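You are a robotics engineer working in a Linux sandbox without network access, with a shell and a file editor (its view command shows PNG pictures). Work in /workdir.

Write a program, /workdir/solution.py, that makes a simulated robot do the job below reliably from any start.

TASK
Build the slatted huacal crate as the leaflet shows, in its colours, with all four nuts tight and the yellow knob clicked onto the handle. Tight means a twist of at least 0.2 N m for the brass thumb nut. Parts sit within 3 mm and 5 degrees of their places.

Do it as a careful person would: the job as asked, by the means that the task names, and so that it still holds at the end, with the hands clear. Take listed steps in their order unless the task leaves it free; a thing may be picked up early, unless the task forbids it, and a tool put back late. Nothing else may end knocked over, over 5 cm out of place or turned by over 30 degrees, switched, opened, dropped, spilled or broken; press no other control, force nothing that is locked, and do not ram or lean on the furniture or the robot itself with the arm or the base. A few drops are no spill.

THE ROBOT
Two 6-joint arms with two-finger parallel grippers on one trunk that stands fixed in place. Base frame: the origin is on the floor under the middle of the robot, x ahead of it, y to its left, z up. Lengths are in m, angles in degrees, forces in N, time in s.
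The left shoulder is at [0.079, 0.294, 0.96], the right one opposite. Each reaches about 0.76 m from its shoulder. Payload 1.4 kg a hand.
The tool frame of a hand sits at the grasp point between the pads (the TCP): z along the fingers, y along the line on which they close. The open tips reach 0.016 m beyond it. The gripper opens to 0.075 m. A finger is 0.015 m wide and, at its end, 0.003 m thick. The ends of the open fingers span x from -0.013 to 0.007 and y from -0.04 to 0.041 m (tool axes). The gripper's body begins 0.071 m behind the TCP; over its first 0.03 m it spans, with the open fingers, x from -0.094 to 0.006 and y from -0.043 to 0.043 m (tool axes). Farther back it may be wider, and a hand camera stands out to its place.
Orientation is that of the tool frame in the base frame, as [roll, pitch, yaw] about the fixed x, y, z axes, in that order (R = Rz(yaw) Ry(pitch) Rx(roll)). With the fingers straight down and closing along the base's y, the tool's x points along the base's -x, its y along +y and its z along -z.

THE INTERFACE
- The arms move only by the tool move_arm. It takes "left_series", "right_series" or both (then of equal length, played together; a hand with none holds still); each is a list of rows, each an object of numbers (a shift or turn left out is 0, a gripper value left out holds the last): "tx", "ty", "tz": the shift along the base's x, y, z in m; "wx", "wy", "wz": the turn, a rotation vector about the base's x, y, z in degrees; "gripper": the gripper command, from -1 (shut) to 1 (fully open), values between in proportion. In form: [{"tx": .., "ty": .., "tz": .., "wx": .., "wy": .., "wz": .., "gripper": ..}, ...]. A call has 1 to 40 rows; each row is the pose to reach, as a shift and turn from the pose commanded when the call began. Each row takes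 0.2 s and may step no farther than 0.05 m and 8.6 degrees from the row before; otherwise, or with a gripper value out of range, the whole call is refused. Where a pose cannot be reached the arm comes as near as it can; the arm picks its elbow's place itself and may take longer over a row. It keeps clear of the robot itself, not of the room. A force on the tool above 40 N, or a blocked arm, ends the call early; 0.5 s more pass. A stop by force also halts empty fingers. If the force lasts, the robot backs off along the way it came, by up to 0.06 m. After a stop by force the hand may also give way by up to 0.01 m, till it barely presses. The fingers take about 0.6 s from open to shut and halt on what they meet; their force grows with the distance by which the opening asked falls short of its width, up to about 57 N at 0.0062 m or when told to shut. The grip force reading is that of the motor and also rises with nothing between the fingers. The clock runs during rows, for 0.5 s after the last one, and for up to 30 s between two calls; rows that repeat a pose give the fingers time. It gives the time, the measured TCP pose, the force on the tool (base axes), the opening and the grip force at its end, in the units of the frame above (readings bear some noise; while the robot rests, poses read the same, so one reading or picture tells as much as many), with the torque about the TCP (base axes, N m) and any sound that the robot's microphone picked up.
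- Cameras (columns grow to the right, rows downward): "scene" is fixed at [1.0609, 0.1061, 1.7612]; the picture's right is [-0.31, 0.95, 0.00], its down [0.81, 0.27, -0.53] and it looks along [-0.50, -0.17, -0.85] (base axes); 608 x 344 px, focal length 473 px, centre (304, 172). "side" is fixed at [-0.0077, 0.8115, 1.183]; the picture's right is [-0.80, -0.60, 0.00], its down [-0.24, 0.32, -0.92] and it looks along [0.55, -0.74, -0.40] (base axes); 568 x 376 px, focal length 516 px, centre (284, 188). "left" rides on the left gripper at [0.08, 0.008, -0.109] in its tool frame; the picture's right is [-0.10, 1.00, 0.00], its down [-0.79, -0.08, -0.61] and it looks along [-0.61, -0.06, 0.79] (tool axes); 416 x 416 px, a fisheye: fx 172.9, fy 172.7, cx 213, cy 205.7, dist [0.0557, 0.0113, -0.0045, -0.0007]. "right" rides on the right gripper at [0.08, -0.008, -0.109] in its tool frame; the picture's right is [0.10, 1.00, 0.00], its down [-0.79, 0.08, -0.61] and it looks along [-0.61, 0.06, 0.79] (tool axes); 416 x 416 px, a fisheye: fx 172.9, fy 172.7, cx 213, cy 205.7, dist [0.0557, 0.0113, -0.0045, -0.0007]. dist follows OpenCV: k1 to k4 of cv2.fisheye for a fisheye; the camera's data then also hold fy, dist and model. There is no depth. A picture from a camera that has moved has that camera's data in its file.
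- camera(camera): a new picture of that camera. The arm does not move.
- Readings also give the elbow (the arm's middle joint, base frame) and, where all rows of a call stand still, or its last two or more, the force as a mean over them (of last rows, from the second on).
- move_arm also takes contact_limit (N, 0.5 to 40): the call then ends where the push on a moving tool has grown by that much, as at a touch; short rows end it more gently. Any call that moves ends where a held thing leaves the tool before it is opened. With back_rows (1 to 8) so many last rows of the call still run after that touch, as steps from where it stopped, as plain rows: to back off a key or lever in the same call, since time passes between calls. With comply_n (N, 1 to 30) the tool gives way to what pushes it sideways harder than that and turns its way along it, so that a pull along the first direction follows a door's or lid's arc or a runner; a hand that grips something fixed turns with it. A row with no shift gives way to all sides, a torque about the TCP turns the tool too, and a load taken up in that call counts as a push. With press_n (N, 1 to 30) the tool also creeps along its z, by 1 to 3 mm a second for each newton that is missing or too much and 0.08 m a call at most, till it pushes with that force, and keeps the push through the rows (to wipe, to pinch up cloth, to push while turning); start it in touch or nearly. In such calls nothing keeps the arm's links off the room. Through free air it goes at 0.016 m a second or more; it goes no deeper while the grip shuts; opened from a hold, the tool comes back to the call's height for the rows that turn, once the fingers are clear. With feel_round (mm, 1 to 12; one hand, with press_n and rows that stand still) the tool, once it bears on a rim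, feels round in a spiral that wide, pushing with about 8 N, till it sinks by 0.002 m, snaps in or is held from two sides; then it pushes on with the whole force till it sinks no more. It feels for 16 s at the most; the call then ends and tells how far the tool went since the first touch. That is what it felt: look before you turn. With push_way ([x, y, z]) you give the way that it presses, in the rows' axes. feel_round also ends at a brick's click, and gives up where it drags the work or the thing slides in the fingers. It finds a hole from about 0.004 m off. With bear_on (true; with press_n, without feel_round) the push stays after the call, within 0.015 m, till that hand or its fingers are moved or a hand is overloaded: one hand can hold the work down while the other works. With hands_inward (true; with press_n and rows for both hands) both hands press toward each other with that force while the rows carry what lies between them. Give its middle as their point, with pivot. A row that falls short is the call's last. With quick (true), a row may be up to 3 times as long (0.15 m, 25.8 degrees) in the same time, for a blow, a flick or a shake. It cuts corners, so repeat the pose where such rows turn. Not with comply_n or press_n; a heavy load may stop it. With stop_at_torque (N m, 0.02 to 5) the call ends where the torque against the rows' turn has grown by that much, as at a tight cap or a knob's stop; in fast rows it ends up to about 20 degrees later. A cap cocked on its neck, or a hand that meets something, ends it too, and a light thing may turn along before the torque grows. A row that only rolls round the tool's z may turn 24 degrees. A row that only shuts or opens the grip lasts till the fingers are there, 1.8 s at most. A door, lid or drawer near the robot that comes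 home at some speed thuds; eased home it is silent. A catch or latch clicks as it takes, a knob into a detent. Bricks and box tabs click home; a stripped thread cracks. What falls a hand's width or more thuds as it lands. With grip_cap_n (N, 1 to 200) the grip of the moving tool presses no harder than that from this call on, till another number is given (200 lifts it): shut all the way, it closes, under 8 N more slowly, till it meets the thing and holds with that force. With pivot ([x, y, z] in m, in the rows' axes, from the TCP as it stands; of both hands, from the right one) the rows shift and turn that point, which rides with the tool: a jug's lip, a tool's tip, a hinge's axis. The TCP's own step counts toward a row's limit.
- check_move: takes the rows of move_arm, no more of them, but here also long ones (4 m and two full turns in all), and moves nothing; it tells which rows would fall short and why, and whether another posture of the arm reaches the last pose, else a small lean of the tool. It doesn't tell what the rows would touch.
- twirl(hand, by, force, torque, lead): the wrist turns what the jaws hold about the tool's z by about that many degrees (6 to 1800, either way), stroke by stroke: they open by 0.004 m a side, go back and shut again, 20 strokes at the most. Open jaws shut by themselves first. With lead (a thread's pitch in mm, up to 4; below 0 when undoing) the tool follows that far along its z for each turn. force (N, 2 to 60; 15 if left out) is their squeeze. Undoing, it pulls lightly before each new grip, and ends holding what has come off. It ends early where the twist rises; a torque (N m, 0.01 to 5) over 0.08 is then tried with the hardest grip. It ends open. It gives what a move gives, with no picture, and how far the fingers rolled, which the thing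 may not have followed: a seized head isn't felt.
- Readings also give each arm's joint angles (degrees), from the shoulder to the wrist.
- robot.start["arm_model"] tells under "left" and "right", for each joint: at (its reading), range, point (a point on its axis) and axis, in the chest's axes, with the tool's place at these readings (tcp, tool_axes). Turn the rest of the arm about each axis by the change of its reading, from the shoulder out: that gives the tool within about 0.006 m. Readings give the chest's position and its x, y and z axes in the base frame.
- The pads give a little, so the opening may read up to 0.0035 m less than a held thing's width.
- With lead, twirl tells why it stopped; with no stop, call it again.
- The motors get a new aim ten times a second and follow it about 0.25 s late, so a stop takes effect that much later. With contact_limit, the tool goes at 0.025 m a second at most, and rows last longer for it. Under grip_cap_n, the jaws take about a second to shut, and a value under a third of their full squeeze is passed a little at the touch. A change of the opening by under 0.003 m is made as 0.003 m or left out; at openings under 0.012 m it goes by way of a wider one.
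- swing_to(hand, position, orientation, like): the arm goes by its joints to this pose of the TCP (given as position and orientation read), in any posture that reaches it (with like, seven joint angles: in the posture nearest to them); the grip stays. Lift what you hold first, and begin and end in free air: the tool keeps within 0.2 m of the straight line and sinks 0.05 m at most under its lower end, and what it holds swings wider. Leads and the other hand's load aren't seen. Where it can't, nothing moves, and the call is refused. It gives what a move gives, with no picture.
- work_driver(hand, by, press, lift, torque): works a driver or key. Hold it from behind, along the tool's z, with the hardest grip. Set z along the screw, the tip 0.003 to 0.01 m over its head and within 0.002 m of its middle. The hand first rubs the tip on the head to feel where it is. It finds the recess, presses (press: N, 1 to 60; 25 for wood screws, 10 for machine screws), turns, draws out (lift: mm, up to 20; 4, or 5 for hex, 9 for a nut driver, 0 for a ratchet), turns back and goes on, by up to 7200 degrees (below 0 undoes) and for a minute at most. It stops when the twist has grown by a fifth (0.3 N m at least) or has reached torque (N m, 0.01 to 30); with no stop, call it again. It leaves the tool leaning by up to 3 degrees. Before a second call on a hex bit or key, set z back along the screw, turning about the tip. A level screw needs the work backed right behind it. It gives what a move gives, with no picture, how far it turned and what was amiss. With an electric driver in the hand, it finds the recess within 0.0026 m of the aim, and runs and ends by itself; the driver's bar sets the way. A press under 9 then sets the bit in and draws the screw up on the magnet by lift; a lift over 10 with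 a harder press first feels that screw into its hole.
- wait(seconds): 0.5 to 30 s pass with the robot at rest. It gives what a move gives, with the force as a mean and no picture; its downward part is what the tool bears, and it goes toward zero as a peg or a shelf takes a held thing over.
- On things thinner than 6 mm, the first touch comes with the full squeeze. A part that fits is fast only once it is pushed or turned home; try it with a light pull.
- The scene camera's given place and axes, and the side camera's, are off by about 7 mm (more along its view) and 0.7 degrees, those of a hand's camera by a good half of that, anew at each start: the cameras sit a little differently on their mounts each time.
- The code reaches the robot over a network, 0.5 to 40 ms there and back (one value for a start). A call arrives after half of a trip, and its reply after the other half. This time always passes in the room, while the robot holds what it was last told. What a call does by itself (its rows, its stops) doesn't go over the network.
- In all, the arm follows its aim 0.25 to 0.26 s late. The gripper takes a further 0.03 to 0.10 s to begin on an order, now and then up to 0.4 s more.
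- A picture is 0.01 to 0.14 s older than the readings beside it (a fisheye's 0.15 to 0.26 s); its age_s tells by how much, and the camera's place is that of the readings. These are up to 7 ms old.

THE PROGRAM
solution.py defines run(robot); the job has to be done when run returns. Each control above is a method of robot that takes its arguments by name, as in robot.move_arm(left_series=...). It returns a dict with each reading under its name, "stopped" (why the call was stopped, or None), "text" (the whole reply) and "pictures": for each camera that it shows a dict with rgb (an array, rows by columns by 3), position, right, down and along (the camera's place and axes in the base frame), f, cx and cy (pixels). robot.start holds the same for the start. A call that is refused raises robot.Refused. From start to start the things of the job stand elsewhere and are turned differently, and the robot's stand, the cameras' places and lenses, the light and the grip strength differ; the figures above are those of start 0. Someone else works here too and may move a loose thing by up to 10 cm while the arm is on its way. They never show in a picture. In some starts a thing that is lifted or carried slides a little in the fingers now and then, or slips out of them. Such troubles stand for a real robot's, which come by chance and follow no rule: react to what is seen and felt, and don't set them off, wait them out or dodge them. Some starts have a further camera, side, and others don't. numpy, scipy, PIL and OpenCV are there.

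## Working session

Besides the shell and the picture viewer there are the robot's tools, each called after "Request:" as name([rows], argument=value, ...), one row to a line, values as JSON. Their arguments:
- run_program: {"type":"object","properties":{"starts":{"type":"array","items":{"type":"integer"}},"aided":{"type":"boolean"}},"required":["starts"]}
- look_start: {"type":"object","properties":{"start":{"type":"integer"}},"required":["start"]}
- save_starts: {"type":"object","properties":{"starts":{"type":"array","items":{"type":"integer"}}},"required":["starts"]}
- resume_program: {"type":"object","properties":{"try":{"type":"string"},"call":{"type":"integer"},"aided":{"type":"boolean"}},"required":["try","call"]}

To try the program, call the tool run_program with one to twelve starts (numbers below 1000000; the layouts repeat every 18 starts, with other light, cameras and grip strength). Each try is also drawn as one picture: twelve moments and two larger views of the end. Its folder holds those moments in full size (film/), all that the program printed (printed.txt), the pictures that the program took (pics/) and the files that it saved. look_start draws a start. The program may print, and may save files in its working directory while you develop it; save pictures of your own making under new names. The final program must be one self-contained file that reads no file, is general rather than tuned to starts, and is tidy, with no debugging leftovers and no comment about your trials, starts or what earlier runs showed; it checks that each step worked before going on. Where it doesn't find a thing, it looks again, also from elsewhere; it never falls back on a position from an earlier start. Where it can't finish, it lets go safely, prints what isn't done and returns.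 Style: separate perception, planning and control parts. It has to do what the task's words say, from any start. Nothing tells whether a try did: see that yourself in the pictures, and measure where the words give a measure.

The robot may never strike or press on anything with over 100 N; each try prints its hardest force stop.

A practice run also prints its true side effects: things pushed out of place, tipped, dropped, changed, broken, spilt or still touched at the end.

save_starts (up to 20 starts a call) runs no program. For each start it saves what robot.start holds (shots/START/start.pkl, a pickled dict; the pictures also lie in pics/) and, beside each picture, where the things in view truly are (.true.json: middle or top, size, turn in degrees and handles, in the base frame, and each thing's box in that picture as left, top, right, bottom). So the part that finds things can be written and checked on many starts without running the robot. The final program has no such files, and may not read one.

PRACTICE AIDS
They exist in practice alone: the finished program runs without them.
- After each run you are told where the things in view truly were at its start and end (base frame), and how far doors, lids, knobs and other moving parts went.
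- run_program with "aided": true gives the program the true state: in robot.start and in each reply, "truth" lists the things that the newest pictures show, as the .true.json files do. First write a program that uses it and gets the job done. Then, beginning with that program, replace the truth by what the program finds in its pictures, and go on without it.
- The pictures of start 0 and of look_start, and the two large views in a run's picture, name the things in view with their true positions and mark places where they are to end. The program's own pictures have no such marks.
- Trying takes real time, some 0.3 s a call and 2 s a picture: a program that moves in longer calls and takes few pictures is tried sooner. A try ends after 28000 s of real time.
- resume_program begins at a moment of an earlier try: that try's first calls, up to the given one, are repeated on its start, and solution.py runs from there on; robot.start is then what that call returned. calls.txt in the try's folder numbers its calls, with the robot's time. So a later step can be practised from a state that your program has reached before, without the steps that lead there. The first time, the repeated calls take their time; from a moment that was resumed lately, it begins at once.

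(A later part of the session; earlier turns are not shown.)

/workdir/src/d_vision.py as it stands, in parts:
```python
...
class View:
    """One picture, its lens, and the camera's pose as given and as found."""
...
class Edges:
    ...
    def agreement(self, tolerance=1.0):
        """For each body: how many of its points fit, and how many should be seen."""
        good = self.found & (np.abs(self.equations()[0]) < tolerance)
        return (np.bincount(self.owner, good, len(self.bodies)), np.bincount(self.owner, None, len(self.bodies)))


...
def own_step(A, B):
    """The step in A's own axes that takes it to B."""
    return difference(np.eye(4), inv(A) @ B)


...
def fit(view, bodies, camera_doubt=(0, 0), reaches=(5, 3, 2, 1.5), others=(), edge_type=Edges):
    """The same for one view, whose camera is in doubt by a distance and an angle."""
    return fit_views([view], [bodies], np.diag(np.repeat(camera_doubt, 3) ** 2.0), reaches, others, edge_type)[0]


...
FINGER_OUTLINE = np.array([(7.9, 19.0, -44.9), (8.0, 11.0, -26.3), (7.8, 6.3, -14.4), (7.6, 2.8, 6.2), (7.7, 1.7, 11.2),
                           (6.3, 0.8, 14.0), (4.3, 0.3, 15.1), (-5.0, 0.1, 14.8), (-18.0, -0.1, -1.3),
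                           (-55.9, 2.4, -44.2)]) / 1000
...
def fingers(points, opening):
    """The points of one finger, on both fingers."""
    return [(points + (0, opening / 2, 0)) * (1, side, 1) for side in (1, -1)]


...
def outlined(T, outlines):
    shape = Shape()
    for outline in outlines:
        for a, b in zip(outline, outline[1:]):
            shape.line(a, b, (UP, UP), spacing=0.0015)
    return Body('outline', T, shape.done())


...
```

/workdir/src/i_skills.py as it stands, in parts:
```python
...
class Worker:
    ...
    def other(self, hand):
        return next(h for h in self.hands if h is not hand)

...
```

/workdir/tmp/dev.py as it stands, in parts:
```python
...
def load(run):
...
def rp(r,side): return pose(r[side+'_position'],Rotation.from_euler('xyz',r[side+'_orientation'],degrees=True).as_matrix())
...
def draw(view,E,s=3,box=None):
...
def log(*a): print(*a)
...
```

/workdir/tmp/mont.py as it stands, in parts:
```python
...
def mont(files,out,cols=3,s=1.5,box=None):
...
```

View /workdir/tmp/a.png

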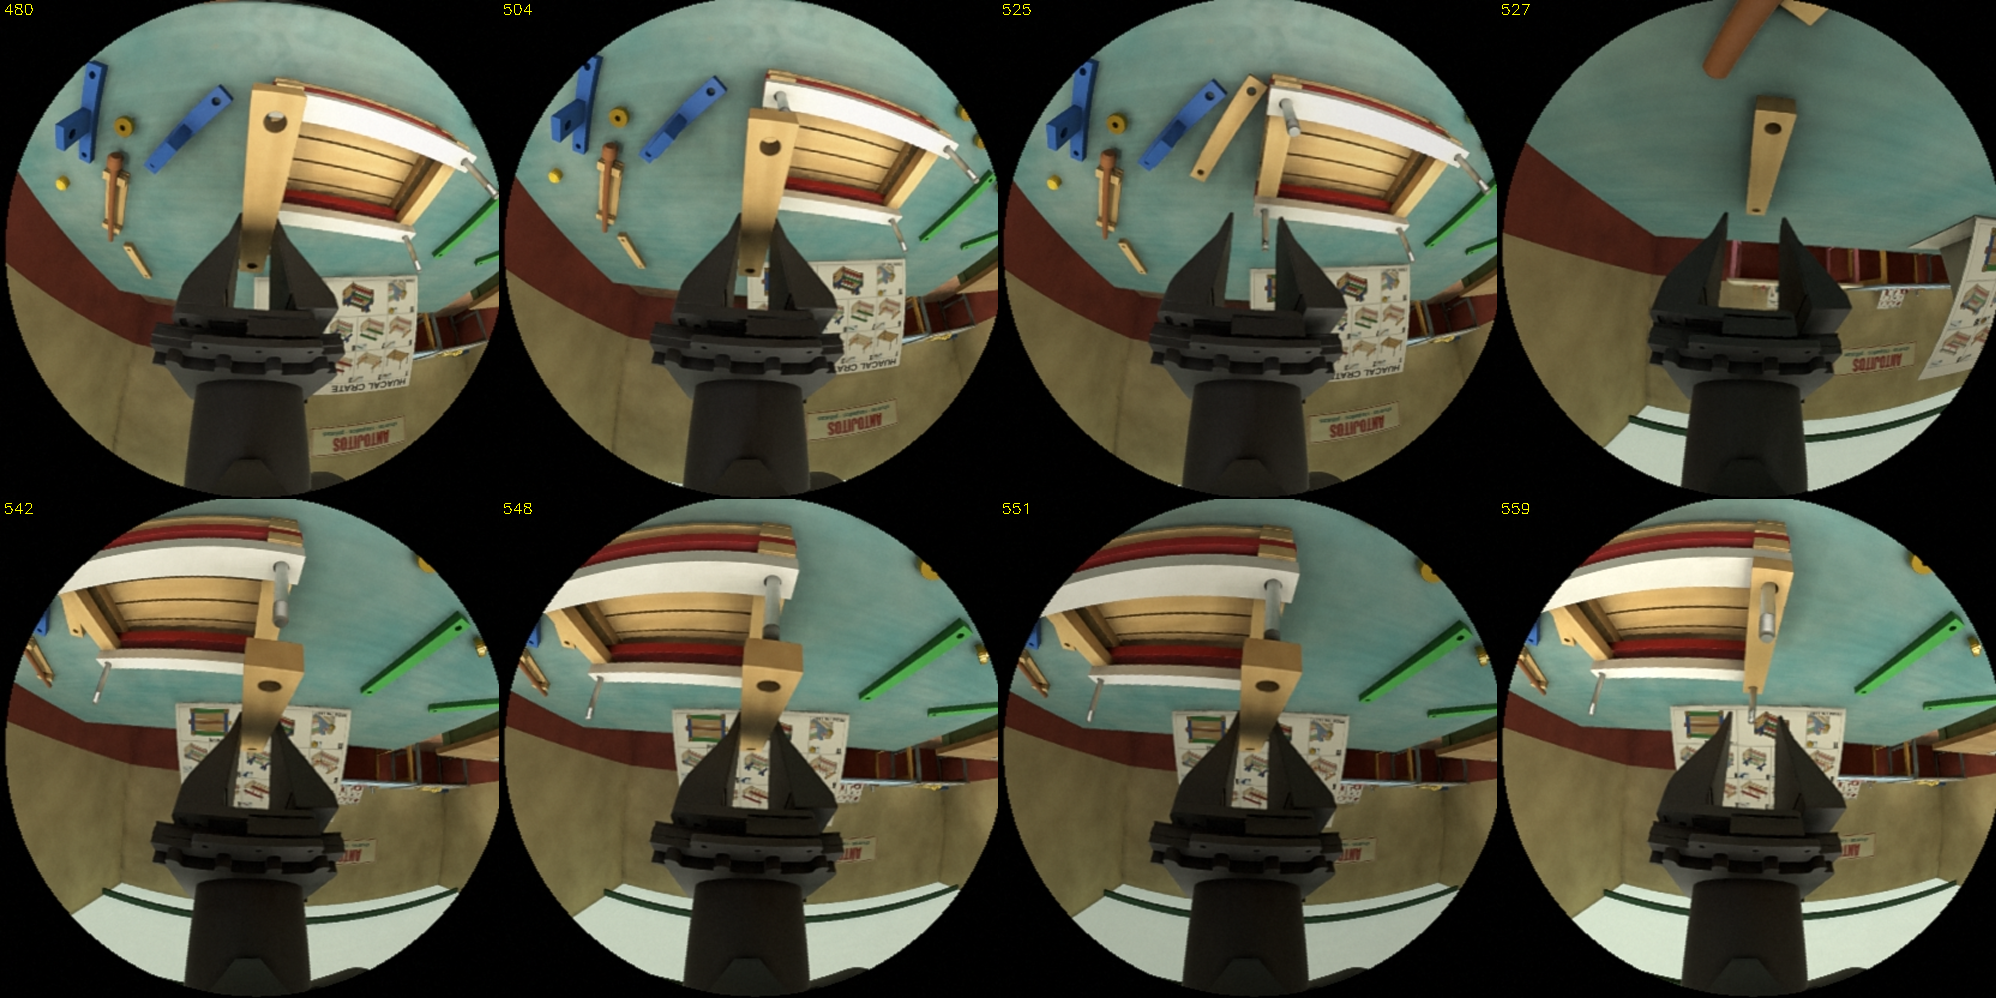

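```bash
cd /workdir; cat tmp/sv.out | wc -l; sed -n 1,66p runs/030_start66/dev.txt | cut -c1-170; echo ...; sed -n 180,222p runs/030_start66/dev.txt | cut -c1-170;  echo ...; sed -n 520,640p runs/030_start66/dev.txt | cut -c1-170
```

```text
3
== step call 28 cpu 17 t 33.7
pick right rest [ 0.429 -0.009  0.74 ] grasp -0.07 18.0 True t 33.7
    look 30 [-1.3 -0.5 -0.4] 0.17  flo177/223 *res107/115
    look 33 [-0.9 -0.1 -0.6] 0.09  flo157/205 *res92/109
    at [-0.  -0.1 -0.1]
    width 0.0393 0.04
put right rest [ 0.62 -0.22  0.74] -15.0
    look 45 [ 1.  -0.4  0.4] 0.26  flo183/236
      load 17/52 17/52 [-0.1  0.4  0.1] [-0.   0.   0.1]
    look 51 [-1.3 -0.3  0.7] 0.16  flo158/205 *res102/113
== step call 51 cpu 19 t 79.2
pick left short [ 0.351 -0.035  0.74 ] grasp 0.0 18.0 True t 17.3
      refound knob [ 0.4784 -0.1362  0.74  ] [array([ 0.476, -0.141,  0.74 ])]
    look 54 [ 0.2 -2.1  1.1] 0.29  flo171/230 *sho107/110
    look 56 [ 3.1 -1.  -2.4] 0.27  flo147/200 *sho105/110
    at [-1.1 -0.6 -5.1]
    width 0.021 0.022
put left short [0.38 0.32 0.74] -135.0
    look 68 [-3.2 -0.8 -6.1] 0.15  flo103/170 nut23/54
      load 49/76 49/76 [ 0.9  1.2 -0.1] [-0.   0.   0.6]
    look 74 [1.  0.5 1. ] 0.14  flo85/143 *sho107/110
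== step call 74 cpu 21 t 110.9
pick left nut [0.359 0.071 0.74 ] grasp 0.0 0.0 True t 110.9
    look 76 [-0.2 -0.2 -1.9] 0.16  flo13/29 *nut49/54
    look 78 [-1.3 -0.3 -0.9] 0.1  flo0/0 *nut37/54
    at [-2.4 -1.5 -8.5]
    width 0.0 0.026
      refound nut [0.3605 0.0733 0.74  ] [array([0.3306, 0.0693, 0.74  ])]
    look 89 [-0.6 -0.5 -1. ] 0.11  flo0/0 *nut42/53
SETBACK 89 the grasp on the nut part failed
== step call 90 cpu 22 t 127.8
inspect nut [0.3306 0.069  0.74  ] left
    look 92 [ 4.4 -3.1 -1.3] 0.28  flo113/182
      found nut [0.3296 0.0688 0.74  ] tipped 0 unsure False
== step call 92 cpu 26 t 130.7
pick right nut [0.33  0.069 0.74 ] grasp 0.0 0.0 True t 83.5
    look 95 [-1.2  0.7 -0.5] 0.07  flo0/0 *nut46/54
    look 97 [-0.   0.2 -0.7] 0.02  flo0/0 *nut44/54
    at [-0.6  0.  -0.7]
    width 0.0257 0.026
put right nut [ 0.34 -0.26  0.74] 0.0
    look 109 [0.9 0.9 1.8] 0.06 
      load 8/14 13/14 [-1.9  0.   2.7] [0. 0. 0.]
    look 115 [0.1 0.7 0.1] 0.07  *nut41/54
== step call 115 cpu 28 t 163.8
pick left nut [0.459 0.141 0.74 ] grasp 0.0 39.0 True t 137.2
    look 118 [-2.2 -3.4 -5.5] 0.2  flo194/304 *nut33/53
    look 121 [-1.  -0.2 -0.8] 0.15  flo140/226 *nut28/51
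    at [-3.2 -0.8 -1.7]
    width 0.0 0.026
    look 132 [1.5 0.5 0.1] 0.24  flo192/295 *nut8/52
SETBACK 132 the grasp on the nut part failed
== step call 133 cpu 29 t 184.4
inspect nut [0.4701 0.1424 0.74  ] left
    look 135 [ 3.2 -1.2  0.7] 0.11  flo172/285
      found nut [0.4545 0.1353 0.74  ] tipped 0 unsure False
== step call 135 cpu 31 t 186.7
pick left nut [0.454 0.135 0.74 ] grasp 0.0 0.0 True t 186.7
      refound floor [0.5677 0.0393 0.74  ] [array([0.5539, 0.0391, 0.74  ])]
      refound nut [0.3978 0.2655 0.74  ] [array([0.3876, 0.2617, 0.74  ])]
      refound white [0.5619 0.2558 0.74  ] [array([0.5547, 0.2555, 0.74  ])]
      refound short [0.6872 0.1026 0.74  ] [array([0.6778, 0.0855, 0.74  ])]
    look 138 [ 5.6 -0.8 -4. ] 0.76  flo221/336 whi38/85 sho2/42 *nut44/53
    look 140 [ 2.1 -0.5 -2.6] 0.48  flo223/298 sho0/17 *nut33/55
    at [ 0.2  1.1 -6.7]
    width 0.024 0.026
...
    look 351 [ 0.6 -0.9 -1. ] 0.34  flo0/0 *red136/136
    at [-1.   0.3 -5.7]
    width 0.021 0.022
thread left red [0.    0.062 0.03 ] t 481.9
      by colour [ 0.012 -0.004 -0.04 ]
      refound floor [0.3928 0.0193 0.74  ] [array([0.405 , 0.0192, 0.74  ])]
      by colour [-0.008  0.    -0.04 ]
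    look 362 [-1.   0.6 -0.3] 0.07  *flo142/383
      load 25/97 25/97 [-1.4 -0.4 -0.1] [ 0.   0.  -0.2]
SETBACK 362 the floor part is not where it was
== step call 362 cpu 48 t 488.1
thread left red [ 0.    -0.062  0.03 ] t 488.1
      by colour [-0.012  0.004  0.04 ]
    look 364 [ 2.2 -2.  -2.2] 0.17  *flo112/307
      load 64/95 64/95 [ 1.1 -2.2  0.2] [0.  0.  0.2]
SETBACK 364 the floor part is not where it was
== step call 364 cpu 49 t 492.8
thread left red [0.    0.062 0.03 ] t 492.8
    look 366 [ 1.2  0.1 -0.7] 0.04  *flo250/310
      load 46/95 65/94 [-0.5 -0.5 -0.1] [ 0.1  0.9 -0.4]
    over [-3.2  9.7 16.7 -3.2  8.1 19.3]
    look 369 [ 0.  -0.1 -0.1] 0.11  *flo273/313
      load 73/93 73/93 [-0.1 -0.2 -0.1] [ 0.   0.  -0.1]
    over [-1.5 -0.6  3.5 -1.5 -0.2  3.8]
    look 372 [ 0.  -0.2  0.1] 0.13  *flo270/314
      load 71/93 71/93 [ 0.1 -0.1 -0. ] [ 0.  0. -0.]
    over [ 0.8 -0.5  1.   0.8  0.2 -0.2]
      by colour [0.012 0.    0.   ]
      refound floor [0.3873 0.0187 0.74  ] [array([0.3777, 0.0195, 0.74  ])]
    look 374 [ 0.2 -0.  -0. ] 0.15  *flo284/313
      load 75/93 75/93 [ 0. -0. -0.] [-0. -0. -0.]
    over [ 0.3 -0.2  0.8  0.3 -0.7  0.2]
    peck [0. 0.] [  0.4   0.4 -11.2   0.4   0.  -11.4] [ 1.1 -0.3  1. ]
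    down 0 [-16.3 -15.6] [ 0.  0. -0.]
    led 0.0 [ 1.6  1.2  1.1  1.6 -0.   1.5]
    look 380 [ 0.  -1.2  0.7] 0.2  *flo346/467
== step call 380 cpu 52 t 519.9
pick left red [0.615 0.366 0.74 ] grasp -0.005 18.0 True t 519.9
    look 382 [ 0.1 -3.2 -1.9] 0.44  flo0/0 *red136/136
    look 385 [ 0.2 -0.3 -0.2] 0.29  flo0/0 *red135/136
    at [-0.8 -0.3 -5.6]
    width 0.021 0.022
thread left red [ 0.    -0.062  0.03 ] t 535.2
...
    look 775 [ 0.5 -0.1 -0.4] 0.19  flo149/432 *nut29/55
    look 777 [ 0.1  0.5 -0.5] 0.09  flo135/380 *nut20/55
    at [ 0.2  0.1 -5.8]
    width 0.024 0.026
nut left [ 0.095 -0.062  0.114] 53 t 1098.1
      by colour [-0.004  0.012  0.   ]
    look 787 [-0.1 -0.5 -0. ] 0.17  *flo379/697
      load 7/16 7/16 [-0.6 -0.1 -0. ] [-0. -0.  0.]
SETBACK 787 the floor part is not where it was
== step call 787 cpu 83 t 1102.2
nut left [ 0.095 -0.062  0.114] 53 t 1102.2
    look 789 [ 0.1 -0.4  0.1] 0.08  *flo332/656
      load 7/16 7/16 [ 0.3 -0.1  0. ] [ 0. -0. -0.]
    over [-1.7  1.5  7.7]
    look 792 [-0.1  0.1  0.2] 0.17  *flo326/645
      load 5/16 5/16 [ 0.1 -0.1  0. ] [-0.  0.  0.]
    over [ 3.5 -0.6  0.4]
    look 794 [ 0.  -0.2  0.1] 0.17  *flo328/648
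      load 6/16 6/16 [-0.2 -0.1 -0. ] [0. 0. 0.]
    over [0.  0.1 0.6]
    peck [0. 5.] [0.2 4.6 0.6] [ 0.  -0.4  3.5]
    look 800 [ 0.  -0.2  0.1] 0.22  *flo339/652
      load 4/16 4/16 [ 0.2 -0.1  0. ] [-0. -0. -0.]
    peck [0. 0.] [-0.1  2.3 -2.2] [-0.5 -0.1 -0.2]
    peck [1.3 0. ] [ 0.5 -0.8 -0.4] [2.  0.4 6. ]
    peck [-1.3  0. ] [-1.7  0.1 -0.1] [ 0.  -0.1  3.4]
    peck [-0.6  1.1] [-1.8 -1.1  0.1] [ 1.9 -0.4  2.9]
    peck [ 0.7 -1.1] [ 0.4 -1.9 -0.2] [-0.2  0.5  2.9]
    peck [-0.7 -1.1] [-1.9 -1.3  0.1] [ 0.4 -0.8  4.7]
    peck [0.7 1.1] [ 0.3  0.8 -0.4] [ 0.3 -0.8  6.1]
    peck [2.6 0. ] [ 2. -1.  0.] [0.9 0.1 4. ]
    peck [-2.6  0. ] [-3.3 -0.7  0.1] [ 0.6 -0.7  3.3]
    peck [1.8 1.8] [ 1.5  1.9 -5. ] [-0.5  0.3 -0.4]
    turned [-10.3  11.9   7.3] [ 0.1 -2.5  0.9] [0.16 0.15 0.03]
== step call 840 cpu 85 t 1184.6
run down left [ 0.095 -0.062  0.114]
    look 844 [-0.3  0.2 -0.7] 0.18  *flo308/616
    look 847 [ 0.1 -0.9  0.5] 0.1  *flo305/614
    look 853 [-0.   0.2 -0. ] 0.13  *flo283/578
    stroke 216 w 0.0245 [-4.9  0.1  0. ] [-0.12 -0.11  0.06]  [376.1  37.   91.4] 1216.4 
      by colour [0.    0.004 0.04 ]
    look 861 [-0.1  0.  -0.1] 0.05  *flo299/627
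    stroke 215 w 0.0245 [-2.7 -1.4  0.3] [0.11 0.06 0.02]  [375.3  41.6  92.8] 1235.9 
    look 870 [ 0.   0.1 -0.8] 0.25  *flo312/646
    stroke 216 w 0.0245 [ 1.2 -1.9  2.5] [0.04 0.09 0.05]  [375.7  45.3  93.6] 1252.6 
      by colour [ 0.012  0.004 -0.04 ]
      refound floor [0.3874 0.0493 0.74  ] [array([0.395 , 0.0479, 0.74  ])]
    look 879 [-0.1 -0.6  0.5] 0.07  *flo272/672
SETBACK 879 the floor part is not where it was
== step call 880 cpu 88 t 1259.2
run down left [ 0.095 -0.062  0.114]
    look 882 [ 0.2 -0.9 -0. ] 0.1  *flo287/636
    look 885 [-0.1  0.1 -0.1] 0.13  *flo257/597
    look 892 [ 0.   0.1 -0.1] 0.17  *flo233/570
    stroke 46 w 0.0 [-0.8  0.5 -0.2] [-0.01 -0.07  0.04] stopped in row 7 (left hand): the held thing left the tool;  [395.5  51.2  86.2] 1275.1 
      by colour [-0.004  0.     0.04 ]
    look 898 [ 0.  -0.4  0.7] 0.17  *flo220/526
SETBACK 902 a nut is not where it should be
== step call 904 cpu 89 t 1284.0
pick left nut [0.361 0.362 0.74 ] grasp 0.0 18.0 True t 1284.0
    look 908 [ 0.6 -3.1  0.9] 0.15  flo6/14 *nut41/55
      found nut [0.6121 0.4682 0.74  ] tipped 0 unsure True
    look 910 [0. 0. 0.] 0.0  flo0/0 *nut34/55
    at [-0.4  1.4 -0.7]
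    width 0.024 0.026
nut left [ 0.095 -0.062  0.114] 53 t 1307.5
      by colour [-0.012 -0.008  0.04 ]
    look 923 [-0.2 -0.4  0.6] 0.05  *flo239/506
      load 7/13 7/13 [-0.2 -0.1  0. ] [ 0. -0. -0.]
SETBACK 923 the floor part is not where it was
== step call 923 cpu 91 t 1314.7
put left nut [0.5  0.18 0.74] -45.0
      refound floor [0.3772 0.0356 0.74  ] [array([0.3783, 0.0137, 0.74  ])]
    look 926 [-0.  -0.5  0.3] 0.26  flo187/478
      load 8/13 8/13 [ 0.1 -0.1  0. ] [ 0. -0. -0.]
    look 932 [ 0.2 -0.2 -0. ] 0.27  flo195/485 *nut49/55
== step call 932 cpu 93 t 1329.5
pick left nut [0.503 0.173 0.74 ] grasp 0.0 18.0 True t 1329.5
    look 934 [0.3 0.  0.3] 0.22  flo163/473 *nut51/55
    look 937 [ 0. -0. -0.] 0.23  flo91/382 *nut38/55
    at [-0.9 -0.3 -5.1]
    width 0.024 0.026
nut left [0.095 0.062 0.114] 52 t 1344.2
      by colour [0.004 0.012 0.   ]
    look 949 [-0.2  1.5 -1.9] 0.21  *flo398/927
      load 5/16 5/16 [-0.9 -0.  -0. ] [-0. -0.  0.]
SETBACK 949 the floor part is not where it was
== step call 949 cpu 96 t 1351.5
nut left [ 0.095 -0.062  0.114] 53 t 1351.5
      by colour [0.    0.004 0.04 ]
    look 951 [-0.2 -0.5  0.5] 0.02  *flo320/649
      load 2/18 2/18 [-2.  -0.  -0.1] [0. 0. 0.]
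    over [-4.9 -3.4 12.5]
      by colour [-0.004 -0.004 -0.04 ]
    look 954 [ 0.1 -0.3 -0.4] 0.04  *flo314/625
      load 3/16 3/16 [-0.5 -0.  -0. ] [-0. -0. -0.]
    over [ 2.6 -1.3  2.7]
    look 957 [ 0.   0.2 -0.1] 0.01  *flo327/656
      load 3/17 3/17 [-1.3  0.  -0. ] [-0.  0. -0.]
    over [-0.7  0.2  1.3]
    peck [0. 5.] [-0.6  2.4  6.7] [1.4 0.8 8.1]
    look 964 [-0.  -0.3  0.1] 0.02  *flo339/687
      load 3/16 3/16 [-0.2 -0.  -0. ] [0. 0. 0.]
    peck [0. 0.] [-0.2  1.   0.2] [ 1.2 -0.6  3.1]
    peck [1.3 0. ] [ 2.1 -0.6  0.3] [ 0.1 -0.2  3.6]
    peck [-1.3  0. ] [-2.6  0.   0.1] [ 0.2 -0.4  3. ]
    peck [-0.6  1.1] [0. 1. 0.] [ 1.2 -0.1  8. ]
    peck [ 0.7 -1.1] [ 0.4 -0.2  0.1] [-0.3  0.2  3.1]
    peck [-0.7 -1.1] [-0.4 -1.5  0.3] [ 0.3 -0.1  4. ]
    peck [0.7 1.1] [-0.   1.1  0.3] [ 0.7 -0.3  4.3]
    peck [2.6 0. ] [ 2.6 -1.2  0.4] [1.4 0.1 2.7]
    peck [-2.6  0. ] [-2.6  0.5  0.2] [0.7 1.2 4.5]
    peck [1.8 1.8] [1.8 2.1 0.1] [-0.4  0.9  2.4]
    peck [-1.8 -1.8] [-1.7 -1.5  0.5] [ 2.9 -1.1  4.3]
    peck [-1.8  1.8] [-2.9  2.   0.3] [ 0.3 -0.3  3.8]
    peck [ 1.8 -1.8] [ 0.9 -1.7  0.2] [0.5 0.6 3.4]
    look 1016 [-0.   0.  -0.1] 0.08  *flo333/668
      load 4/16 4/16 [-0.6  0.  -0. ] [0. 0. 0.]
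    over [ 0.8 -2.3  4.7]
    look 1019 [ 0.  -0.2  0.2] 0.02  *flo343/683
      load 4/16 4/16 [-0.6  0.  -0. ] [0. 0. 0.]
```

```bash
cd /workdir; cat src/d_vision.py
```

```text
# --------------------------------------------------------------------------------------
# Perception: cameras and fitting shapes to pictures
# --------------------------------------------------------------------------------------

LUMA = np.array([0.299, 0.587, 0.114], np.float32)


class View:
    """One picture, its lens, and the camera's pose as given and as found."""

    def __init__(self, picture):
        self.rgb = np.asarray(picture['rgb'], np.float32)
        self.focal = np.array([picture['f'], picture.get('fy', picture['f'])])
        self.centre = np.array([picture['cx'], picture['cy']]) - 0.5
        self.dist = np.asarray(picture['dist']) if picture.get('model') == 'fisheye' else None
        u, _, vt = np.linalg.svd(np.column_stack([picture['right'], picture['down'], picture['along']]))
        self.given = pose(picture['position'], u @ vt)
        self.pose = self.given.copy()
        h, w = self.rgb.shape[:2]
        self.usable = np.zeros((h, w), np.uint8)
        self.usable[3:-3, 3:-3] = 1
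        if self.dist is not None:
            v, u = np.mgrid[:h, :w]
            self.usable[np.hypot(u - self.centre[0], v - self.centre[1]) > 0.485 * w] = 0
        self._balance()

    def _balance(self):
        """Take out brightness and colour cast: the table top gets its nominal colour."""
        x, y = np.mgrid[0.25:0.8:0.01, -0.65:0.65:0.01].reshape(2, -1)
        uv = self.pixels(np.column_stack([x, y, np.full(len(x), TABLE_Z)]))
        colours = self.sample(uv)[self.sees(uv)]
        r, g, b = colours.T
        colours = colours[(g > 1.1 * r) & (b > 0.78 * g) & (b < 1.08 * g) & (g > 45)]
        gain = COLOUR['table'] / np.median(colours, 0) if len(colours) > 30 else np.ones(3)
        self.ceiling = float(252 * gain.min())
        self.rgb = np.minimum(self.rgb * gain.astype(np.float32), self.ceiling)

    def _bend(self, theta):
        return theta * np.polyval(np.r_[self.dist[::-1], 1.0], theta * theta)

    def project(self, p):
        """Pixels of points given in the camera's frame."""
        if self.dist is None:
            return self.centre + self.focal * p[..., :2] / np.maximum(p[..., 2:], 1e-3)
        r = np.hypot(p[..., :1], p[..., 1:2]) + 1e-12
        return self.centre + self.focal * p[..., :2] * (self._bend(np.minimum(np.arctan2(r, p[..., 2:]), 1.5)) / r)

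    def pixels(self, points):
        return self.project(apply(inv(self.pose), points))

    def slopes(self, p):
        """Pixels, and how they move with the points (camera's frame)."""
        uv = self.project(p)
        return uv, np.stack([(self.project(p + 1e-5 * e) - uv) / 1e-5 for e in np.eye(3)], -1)

    def rays(self, uv):
        """Directions in the base frame."""
        xy = (np.asarray(uv, float) - self.centre) / self.focal
        if self.dist is None:
            d = unit(np.concatenate([xy, np.ones_like(xy[..., :1])], -1))
        else:
            r = norm(xy, axis=-1, keepdims=True) + 1e-12
            grid = np.linspace(0, 1.5, 600)
            theta = np.interp(r, self._bend(grid), grid)
            d = np.concatenate([xy / r * np.sin(theta), np.cos(theta)], -1)
        return d @ self.pose[:3, :3].T

    def on_plane(self, uv, z):
        d = self.rays(uv)
        return self.pose[:3, 3] + d * ((z - self.pose[2, 3]) / np.minimum(d[..., 2:], -1e-3))

    def sees(self, uv):
        h, w = self.usable.shape
        ij = np.rint(uv).astype(int)
        return self.usable[np.clip(ij[..., 1], 0, h - 1), np.clip(ij[..., 0], 0, w - 1)] > 0

    def sample(self, uv, image=None):
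        image = self.rgb if image is None else image
        if not uv.size:
            return np.zeros(uv.shape[:-1] + image.shape[2:], np.float32)
        grid = np.asarray(uv, np.float32).reshape(uv.shape[0], -1, 2)
        values = cv2.remap(image, grid, None, cv2.INTER_LINEAR, borderMode=cv2.BORDER_REPLICATE)
        return values.reshape(uv.shape[:-1] + image.shape[2:])


class Body:
    """A part, where it is believed to be and by how many quarter turns it has tipped. Its freedoms are in its own axes."""

    def __init__(self, kind, T, shape=None, tipped=0):
        self.kind, self.pose, self.tipped = kind, T, tipped
        self.shape = shape or (FALLEN[kind, tipped] if tipped else SHAPES[kind])
        self.doubt, self.parts, self.unsure = np.zeros(6), [], False

    def may_slide(self, distance, angle):
        self.doubt = np.array([distance, distance, 0.0, 0.0, 0.0, 0.0 if self.kind in ROUND and self.tipped != 1 else angle])
        return self

    @property
    def position(self):
        return self.pose[:3, 3]


def cast(origin, rays, bodies):
    """What each ray meets first: distance, a number for the face, the colour expected, the body."""
    n = len(rays)
    depth = (TABLE_Z - origin[2]) / np.minimum(rays[:, 2], -1e-3)
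    face, owner = np.zeros(n, int), np.full(n, -1)
    colour = np.tile(np.array(COLOUR['table'], float), (n, 1))
    number = 0
    for index, body in enumerate(bodies):
        R, towards = body.pose[:3, :3], body.position - origin
        near = np.flatnonzero(towards @ towards - np.maximum(rays @ towards, 0) ** 2 < (body.shape.radius + 0.003) ** 2)
        if not len(near):
            continue
        o, d = -towards @ R, rays[near] @ R
        d[d == 0] = 1e-9

        def enter(hit, t, normal, side, paint):
            hit = hit & (t > 0) & (t < depth[near])
            i = near[hit]
            depth[i], face[i], owner[i] = t[hit], number + side[hit], index
            colour[i] = np.outer(0.55 + 0.45 * np.maximum(normal[hit] @ R[2], 0), paint)

        for centre, half, paint in body.shape.boxes:
            middle, spread = (centre - o) / d, half / np.abs(d)
            side = (middle - spread).argmax(1)
            t = (middle - spread).max(1)
            number += 4
            enter(t < (middle + spread).min(1), t, -np.eye(3)[side] * np.sign(d), side, paint)
        for centre, axis, radius, half, paint, _ in body.shape.cylinders:
            oa, da = (o - centre) @ axis, d @ axis
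            op, dp = o - centre - oa * axis, d - np.outer(da, axis)
            a, b = 1 - da * da + 1e-12, dp @ op
            square = b * b - a * (op @ op - radius ** 2)
            root = np.sqrt(np.maximum(square, 0))
            wall, cap = (-b - root) / a, -oa / da - half / np.abs(da)
            t, side = np.maximum(wall, cap), (cap > wall).astype(int)
            normal = np.where(side[:, None], -np.outer(np.sign(da), axis), (op + t[:, None] * dp) / radius)
            number += 4
            enter((square > 0) & (t < np.minimum((root - b) / a, -oa / da + half / np.abs(da))), t, normal, side, paint)
        for centre, axis, radius in body.shape.holes:
            offset = o + depth[near, None] * d - centre
            i = near[(owner[near] == index) & (np.abs(offset @ axis) < 1e-4) & ((offset ** 2).sum(1) < radius ** 2)]
            number += 1
            face[i] = -number
            colour[i] *= 0.25
    return depth, face, colour, owner


def edge_points(body, eye):
    """Points (body's frame), tangents and kinds of the edges that face a camera at eye."""
    eye = apply(inv(body.pose), eye)
    e = body.shape.edges
    sight = unit(eye - e[:, :3])
    facing = np.maximum((sight * e[:, 6:9]).sum(1), (sight * e[:, 9:12]).sum(1))
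    e = e[facing > np.where(e[:, 12] == EDGE, 0.05, 0.25)]
    points, tangents, kinds = [e[:, :3]], [e[:, 3:6]], [e[:, 12]]
    for centre, axis, radius, half, _, count in body.shape.cylinders:
        out = eye - centre - ((eye - centre) @ axis) * axis
        c = radius / norm(out)
        if c < 0.8:
            along = centre + np.outer((2 * np.arange(count) + 1 - count) * half / count, axis)
            for side in (1, -1):
                points.append(along + radius * (c * unit(out) + side * math.sqrt(1 - c * c) * np.cross(axis, unit(out))))
                tangents.append(np.tile(axis, (count, 1)))
                kinds.append(np.full(count, EDGE))
    return np.vstack(points), np.vstack(tangents), np.concatenate(kinds).astype(int)


class Edges:
    """The edge points of some bodies that one view should show, and where it does show them."""

    def __init__(self, view, bodies, others=()):
        self.view, self.bodies = view, bodies
        eye = view.pose[:3, 3]
        parts = [edge_points(b, eye) for b in bodies]
        self.owner = np.concatenate([np.full(len(p[0]), i) for i, p in enumerate(parts)])
        self.local, self.tangent, self.kind = (np.concatenate([p[k] for p in parts]) for k in range(3))
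        self._keep(view.sees(view.pixels(self.points())))
        uv, normal = self._in_picture()
        probes = uv[:, None] + np.array([0, -0.7, 0.7, -2.8, 2.8])[:, None] * normal[:, None]
        depth, face, colour, owner = cast(eye, view.rays(probes).reshape(-1, 3), list(bodies) + list(others))
        depth, face, colour, owner = depth.reshape(-1, 5), face.reshape(-1, 5), colour.reshape(-1, 5, 3), owner.reshape(-1, 5)
        self.outer = owner[:, 1] != owner[:, 2]
        self.before, self.after = np.minimum(colour[:, 1], view.ceiling), np.minimum(colour[:, 2], view.ceiling)
        crowded = (face[:, 1] != face[:, 3]) | (face[:, 2] != face[:, 4])
        self.weight = np.where(self.kind == HOLE, 1.5, np.where(crowded, 0.35, 1.0))
        sight = self.points() - eye
        slant = np.maximum(norm(np.cross(unit(sight), self._turned(self.tangent)), axis=1, keepdims=True), 0.2)
        hidden = ((norm(sight, axis=1, keepdims=True) - depth[:, :3]) * slant > (0.0015, 0.008, 0.008)).any(1)
        plain = (norm(self.after - self.before, axis=1) > 25) | (self.kind == GROOVE)
        self._keep(plain & ~hidden & view.sees(probes[:, 3]) & view.sees(probes[:, 4]))

    def _keep(self, chosen):
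        for name in ('owner', 'local', 'tangent', 'kind', 'before', 'after', 'weight', 'outer'):
            if hasattr(self, name):
                setattr(self, name, getattr(self, name)[chosen])

    def _turned(self, vectors):
        return np.einsum('nij,nj->ni', np.array([b.pose[:3, :3] for b in self.bodies])[self.owner], vectors)

    def points(self):
        return self._turned(self.local) + np.array([b.position for b in self.bodies])[self.owner]

    def _in_picture(self):
        points = self.points()
        uv = self.view.pixels(points)
        along = unit(self.view.pixels(points + 1e-4 * self._turned(self.tangent)) - uv)
        return uv, along[:, ::-1] * (-1, 1)

    def search(self, reach):
        """Look up to reach pixels to each side of every point for the expected change of colour."""
        uv, self.normal = self._in_picture()
        self.target, self.found = uv, np.zeros(len(uv), bool)
        if not len(uv):
            return
        offsets = np.arange(-math.ceil(reach) - 2.5, math.ceil(reach) + 2.6, 0.5)
        line = uv[:, None] + offsets[:, None] * self.normal[:, None]
        aside = 0.7 * (self.normal[:, ::-1] * (1, -1))[:, None]
        profile = sum(self.view.sample(line + k * aside) for k in (-1, 0, 1)) / 3
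        change = self.after - self.before
        size = norm(change, axis=1, keepdims=True) + 1e-6
        step = profile[:, 5:-3] - profile[:, 3:-5] + 0.5 * (profile[:, 6:-2] - profile[:, 2:-6])
        response = (step * (change / size)[:, None]).sum(2) / (1.2 * size)
        luma = profile @ LUMA
        valley = (np.minimum(luma[:, :-8] + luma[:, 1:-7], luma[:, 8:] + luma[:, 7:-1]) / 2
                  - (luma[:, 3:-5] + 2 * luma[:, 4:-4] + luma[:, 5:-3]) / 4)
        groove = self.kind == GROOVE
        response[groove] = valley[groove] / 60
        offsets = offsets[5:-5]
        middle = response[:, 1:-1]
        peak = (middle >= response[:, :-2]) & (middle > response[:, 2:]) & self.view.sees(line[:, 5:-5])
        score = np.where(peak & (middle > 0.2), np.minimum(middle, 1.0) * np.exp(-0.7 * (offsets / reach) ** 2), 0)
        best, rows = score.argmax(1), np.arange(len(uv))
        a, b, c = (response[rows, best + k] for k in range(3))
        shift = offsets[best] + 0.25 * (a - c) / np.minimum(a - 2 * b + c, -1e-6)
        self.found = score[rows, best] > 0
        self.target = uv + np.where(self.found, shift, 0)[:, None] * self.normal

    def equations(self):
        """Misfits in pixels, and their slopes by the camera's and the owner's own six freedoms."""
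        view, T = self.view, self.view.pose
        p = apply(inv(T), self.points())
        uv, slopes = view.slopes(p)
        g = np.einsum('ni,nij->nj', self.normal, slopes)
        turns = np.array([b.pose[:3, :3] for b in self.bodies])[self.owner]
        h = np.einsum('nj,nji->ni', g @ T[:3, :3].T, turns)
        misfit = ((uv - self.target) * self.normal).sum(1)
        return misfit, np.hstack([-g, np.cross(g, p), h, np.cross(self.local, h)])

    def agreement(self, tolerance=1.0):
        """For each body: how many of its points fit, and how many should be seen."""
        good = self.found & (np.abs(self.equations()[0]) < tolerance)
        return (np.bincount(self.owner, good, len(self.bodies)), np.bincount(self.owner, None, len(self.bodies)))


class Outline(Edges):
    """Only the outline: brass in the shade of the hand shows nothing within it."""

    def __init__(self, view, bodies, others=()):
        super().__init__(view, bodies, others)
        self._keep(self.outer)


def own_step(A, B):
    """The step in A's own axes that takes it to B."""
    return difference(np.eye(4), inv(A) @ B)


def fit_views(views, shown, camera_spread, reaches, others=(), edge_type=Edges):
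    """Move the cameras (within their covariance) and the bodies (within their doubts) till the edges meet the pictures."""
    bodies = list(dict.fromkeys(body for group in shown for body in group))
    movers = list(views) + bodies
    priors = [m.pose.copy() for m in movers]
    spread = block_diag(camera_spread, *(np.diag(b.doubt ** 2) for b in bodies))
    free = np.flatnonzero(np.diag(spread) > 0)
    stiffness = np.linalg.inv(spread[np.ix_(free, free)])
    for round_, reach in enumerate(reaches):
        if round_ in (0, len(reaches) - 2):
            edges = [edge_type(view, group, others) for view, group in zip(views, shown)]
        for e in edges:
            e.search(reach)
        for scale in (0.6 * reach, 0.35 * reach, 0.3 * reach):
            information, pull = np.zeros_like(spread), np.zeros(len(spread))
            for k, e in enumerate(edges):
                misfit, slopes = e.equations()
                weight = e.found * e.weight / (1 + (misfit / scale) ** 2) ** 2 / 0.7 ** 2
                for i, body in enumerate(e.bodies):
                    own = e.owner == i
                    at = (6 * np.array([[k], [movers.index(body)]]) + np.arange(6)).ravel()
                    information[np.ix_(at, at)] += slopes[own].T @ (slopes[own] * weight[own, None])
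                    pull[at] += slopes[own].T @ (weight * misfit)[own]
            strayed = np.concatenate([own_step(p, m.pose) for p, m in zip(priors, movers)])[free]
            step = np.zeros(len(spread))
            step[free] = -np.linalg.solve(information[np.ix_(free, free)] + stiffness, pull[free] + stiffness @ strayed)
            for mover, s in zip(movers, step.reshape(-1, 6)):
                mover.pose = mover.pose @ pose(s[:3], rot(s[3:]))
    return edges


def fit(view, bodies, camera_doubt=(0, 0), reaches=(5, 3, 2, 1.5), others=(), edge_type=Edges):
    """The same for one view, whose camera is in doubt by a distance and an angle."""
    return fit_views([view], [bodies], np.diag(np.repeat(camera_doubt, 3) ** 2.0), reaches, others, edge_type)[0]


# --------------------------------------------------------------------------------------
# Perception: the hand in its own camera
# --------------------------------------------------------------------------------------

# A finger's outline (mm, from its pad): down its back, round the tip, up its inner edge.
FINGER_OUTLINE = np.array([(7.9, 19.0, -44.9), (8.0, 11.0, -26.3), (7.8, 6.3, -14.4), (7.6, 2.8, 6.2), (7.7, 1.7, 11.2),
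                           (6.3, 0.8, 14.0), (4.3, 0.3, 15.1), (-5.0, 0.1, 14.8), (-18.0, -0.1, -1.3),
                           (-55.9, 2.4, -44.2)]) / 1000
FINGER_ROOT = np.array([(-90, 2, -62), (8, 3, -66), (9, 23.5, -66), (9, 23.5, -56)]) / 1000


def fingers(points, opening):
    """The points of one finger, on both fingers."""
    return [(points + (0, opening / 2, 0)) * (1, side, 1) for side in (1, -1)]


class Silhouette(Edges):
    """An outline that nothing hides, dark on one side of its way and light on the other."""

    def __init__(self, view, bodies, others=()):
        self.view, self.bodies = view, bodies
        edges = bodies[0].shape.edges
        self.local, self.tangent, self.kind = edges[:, :3], edges[:, 3:6], edges[:, 12].astype(int)
        self.owner, self.weight = np.zeros(len(edges), int), np.ones(len(edges))
        self.before, self.after = np.full((len(edges), 3), 45.0), np.full((len(edges), 3), 95.0)


def outlined(T, outlines):
    shape = Shape()
    for outline in outlines:
        for a, b in zip(outline, outline[1:]):
            shape.line(a, b, (UP, UP), spacing=0.0015)
    return Body('outline', T, shape.done())


def camera_mount(view, tool, opening):
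    """The camera's true pose on the hand, from where its picture shows the open fingers."""
    one, other = fingers(FINGER_OUTLINE, opening)
    fit(view, [outlined(tool, [one, other[::-1]])], (0.003, 0.005), (9, 7, 5, 3, 2, 1.5), edge_type=Silhouette)
    return inv(tool) @ view.pose


def tip_shift(view, rod):
    """How far the held rod's tip is from where it is thought to be, by its round end against the dark lug."""
    expected = rod.pose @ pose(ROD_TIP)
    tip = outlined(expected, [[ROD_R * rot_x(a)[:, 2] for a in np.radians(np.arange(-110, 111, 10))]])
    tip.doubt[1:3] = 0.004
    matched, shown = fit(view, [tip], reaches=(4, 2.5, 1.5, 1.5), edge_type=Silhouette).agreement()
    log('      tip', (own_step(expected, tip.pose)[[2, 1]] * 1e3).round(1), matched, shown)  # dev
    return own_step(expected, tip.pose)[:3] * (matched[0] > 0.8 * shown[0])


def hide_gripper(view, tool, opening):
    """Mark the part of a hand camera's picture that the gripper covers."""
    mask = np.zeros_like(view.usable)
    palm = [(0.008, y, -0.054) for y in np.linspace(-0.045, 0.045, 7)] + [(0.03, 0.07, -0.16), (0.03, -0.07, -0.16)]
    for outline in fingers(np.vstack([FINGER_OUTLINE, FINGER_ROOT]), opening) + [np.array(palm)]:
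        cv2.fillPoly(mask, [np.rint(view.pixels(apply(tool, outline))).astype(np.int32)], 1)
    view.usable[cv2.dilate(mask, np.ones((5, 5))) > 0] = 0
```

```bash
cd /workdir; cat > tmp/r2.py <<'E'
exec(open('/workdir/tmp/dev.py').read())
def starts():
    out={}
    for d in sorted(glob.glob('/workdir/runs/0[23]*/log.pkl')):
        s=int(d.split('start')[-1].split('/')[0])
        if s in out: continue
        n,name,kw,r=pickle.load(open(d,'rb'))
        if r['time_s']>1: continue
        for p in r['pictures'].values(): p['rgb']=cv2.imdecode(p.pop('png'),1)
        out[s]=r
    for d in glob.glob('/workdir/shots/*/start.pkl'):
        out.setdefault(int(d.split('/')[-2]),pickle.load(open(d,'rb')))
    return dict(sorted(out.items()))
if __name__=='__main__':
  ims=[]
  for s,r in starts().items():
    line_=[]
    for side in('left','right'):
        v=View(r['pictures'][side]); T=rp(r,side); one,other=fingers(FINGER_OUTLINE,r[side+'_grip_width'])
        E=fit(v,[outlined(T,[one,other[::-1]])],(0.003,0.005),(9,7,5,3,2,1.5),edge_type=Silhouette); m,n=E.agreement()
        st=own_step(v.given,v.pose); line_.append('%s %3d/%d %s %s'%(side[0],m[0],n[0],(st[:3]*1e3).round(1),np.degrees(st[3:]).round(2)))
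        if s in (66,54): ims.append(draw(v,E,3,(110,150,310,290)))
    print(s,*line_,sep='   ')
  mont(ims,'/workdir/tmp/a.png',2,1)
E
python3 tmp/r2.py; cat tmp/sv.out | wc -l
```

```text
0   l 187/202 [-0.8  3.1 -3.4] [0.14 0.17 0.36]   r 189/202 [ 1.   1.7 -1.5] [ 0.18 -0.18 -0.22]
1   l 189/202 [1.3 2.6 0.9] [-0.01  0.18  0.29]   r 193/202 [ 2.  -0.6  5.1] [-0.    0.04  0.1 ]
2   l 190/202 [-2.   1.1  5.2] [0.09 0.16 0.38]   r 187/202 [ 1.5 -0.7 -7. ] [ 0.11 -0.08 -0.23]
3   l 186/202 [ 1.5  1.5 -2.2] [-0.15  0.14 -0.04]   r 191/202 [-0.  -1.3 -3.1] [-0.21 -0.16 -0.22]
4   l 189/202 [ 0.1  1.5 -0.5] [0.12 0.25 0.26]   r 192/202 [-1.4 -1.8  5.7] [ 0.11 -0.21  0.34]
5   l 182/202 [-4.7  0.9 -3.4] [-0.21  0.01  0.4 ]   r 191/202 [-1.3  1.3  2.1] [-0.01 -0.15 -0.12]
6   l 188/202 [ 1.1  0.8 -1.1] [0.23 0.3  0.28]   r 192/202 [-0.7 -2.3  0.8] [-0.21 -0.02  0.14]
7   l 186/202 [ 0.3  0.  -2.1] [ 0.01  0.04 -0.07]   r 192/202 [-2.   3.5  7. ] [-0.16 -0.07 -0.12]
8   l 188/202 [-2.8  3.3 -3.5] [-0.12  0.07 -0.09]   r 191/202 [-1.4  0.3  3.9] [ 0.13 -0.18 -0.16]
9   l 192/202 [-1.8 -0.4 -3.3] [0.03 0.16 0.07]   r 181/202 [-2.3 -0.6  5.3] [-0.13 -0.2  -0.35]
10   l 186/202 [ 0.2 -3.8  1.5] [0.32 0.19 0.17]   r 188/202 [ 5.2  2.  -5.9] [-0.06  0.11  0.07]
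11   l 193/202 [-2.9 -3.4  6. ] [ 0.05  0.08 -0.02]   r 189/202 [-0.2  1.7  1. ] [ 0.18 -0.17 -0.2 ]
12   l 187/202 [-2.3  1.2  0.4] [0.02 0.07 0.17]   r 177/202 [ 1.1 -0.4  4.3] [-0.17 -0.13 -0.07]
13   l 189/202 [ 2.6 -1.2 -1.9] [0.08 0.3  0.3 ]   r 192/202 [-1.  -2.8  2.8] [ 0.19 -0.22 -0.  ]
14   l 188/202 [-0.8  2.3 -1.8] [-0.05 -0.08 -0.19]   r 180/202 [1.1 2.6 2.3] [ 0.13 -0.04 -0.05]
15   l 191/202 [1.7 3.1 1.1] [-0.08  0.06 -0.18]   r 181/202 [2.1 2.2 8. ] [-0.12 -0.01  0.03]
16   l 193/202 [ 2.8 -0.2  6.9] [0.12 0.27 0.22]   r 187/202 [ 1.6  1.1 -3.8] [ 0.05 -0.12 -0.13]
17   l 189/202 [-2.2  1.8  3. ] [0.1  0.1  0.02]   r 192/202 [ 0.7 -3.6 -1.7] [-0.13 -0.23 -0.34]
54   l 190/202 [-0.9 -1.   1.4] [0.17 0.09 0.03]   r 185/202 [  0.7   4.5 -10.9] [-0.13 -0.06 -0.35]
56   l 192/202 [-0.5  0.9  5.3] [0.21 0.17 0.2 ]   r 190/202 [-0.9 -4.6 -5.9] [ 0.2  -0.44 -0.3 ]
57   l 183/202 [-3.8  5.1 -3.8] [-0.07  0.06  0.3 ]   r 188/202 [-1.1  2.4  2.3] [ 0.09 -0.25 -0.23]
59   l 189/202 [ 3.6  2.2 -2.2] [ 0.05  0.13 -0.17]   r 188/202 [-0.6  0.4 -9.1] [-0.14 -0.02  0.14]
60   l 187/202 [-0.6 -0.8  7.5] [0.01 0.09 0.34]   r 194/202 [-1.7  0.3  9.1] [ 0.04 -0.07  0.17]
61   l 192/202 [0.1 3.1 3.2] [-0.12  0.03  0.04]   r 191/202 [-2.3  0.6  6.2] [ 0.08 -0.18 -0.03]
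62   l 190/202 [ 3.7 -1.8 -0.9] [-0.01  0.27  0.15]   r 192/202 [4.6 1.4 3.3] [ 0.24  0.01 -0.36]
64   l 192/202 [ 3.1 -3.4 -8.4] [0.04 0.29 0.04]   r 187/202 [-0.9  6.9 -1.1] [-0.16 -0.26 -0.32]
65   l 185/202 [ 1.2 -0.5 -9.6] [0.09 0.07 0.12]   r 193/202 [ 1.5 -2.   2.7] [-0.11 -0.01  0.05]
66   l 100/202 [ 2.6 -4.5  3.4] [ 0.18  0.11 -0.05]   r 185/202 [-1.1 -1.5 -2.1] [ 0.06 -0.25 -0.33]
70   l 189/202 [ 1.6 -4.1 -2.4] [0.07 0.17 0.34]   r 194/202 [-3.2 -2.4  8.3] [ 0.16 -0.24 -0.17]
71   l 190/202 [-0.6  1.6  1. ] [ 0.14 -0.01  0.07]   r 190/202 [ 1.5 -1.4  2.5] [-0.03  0.15  0.4 ]
5
```

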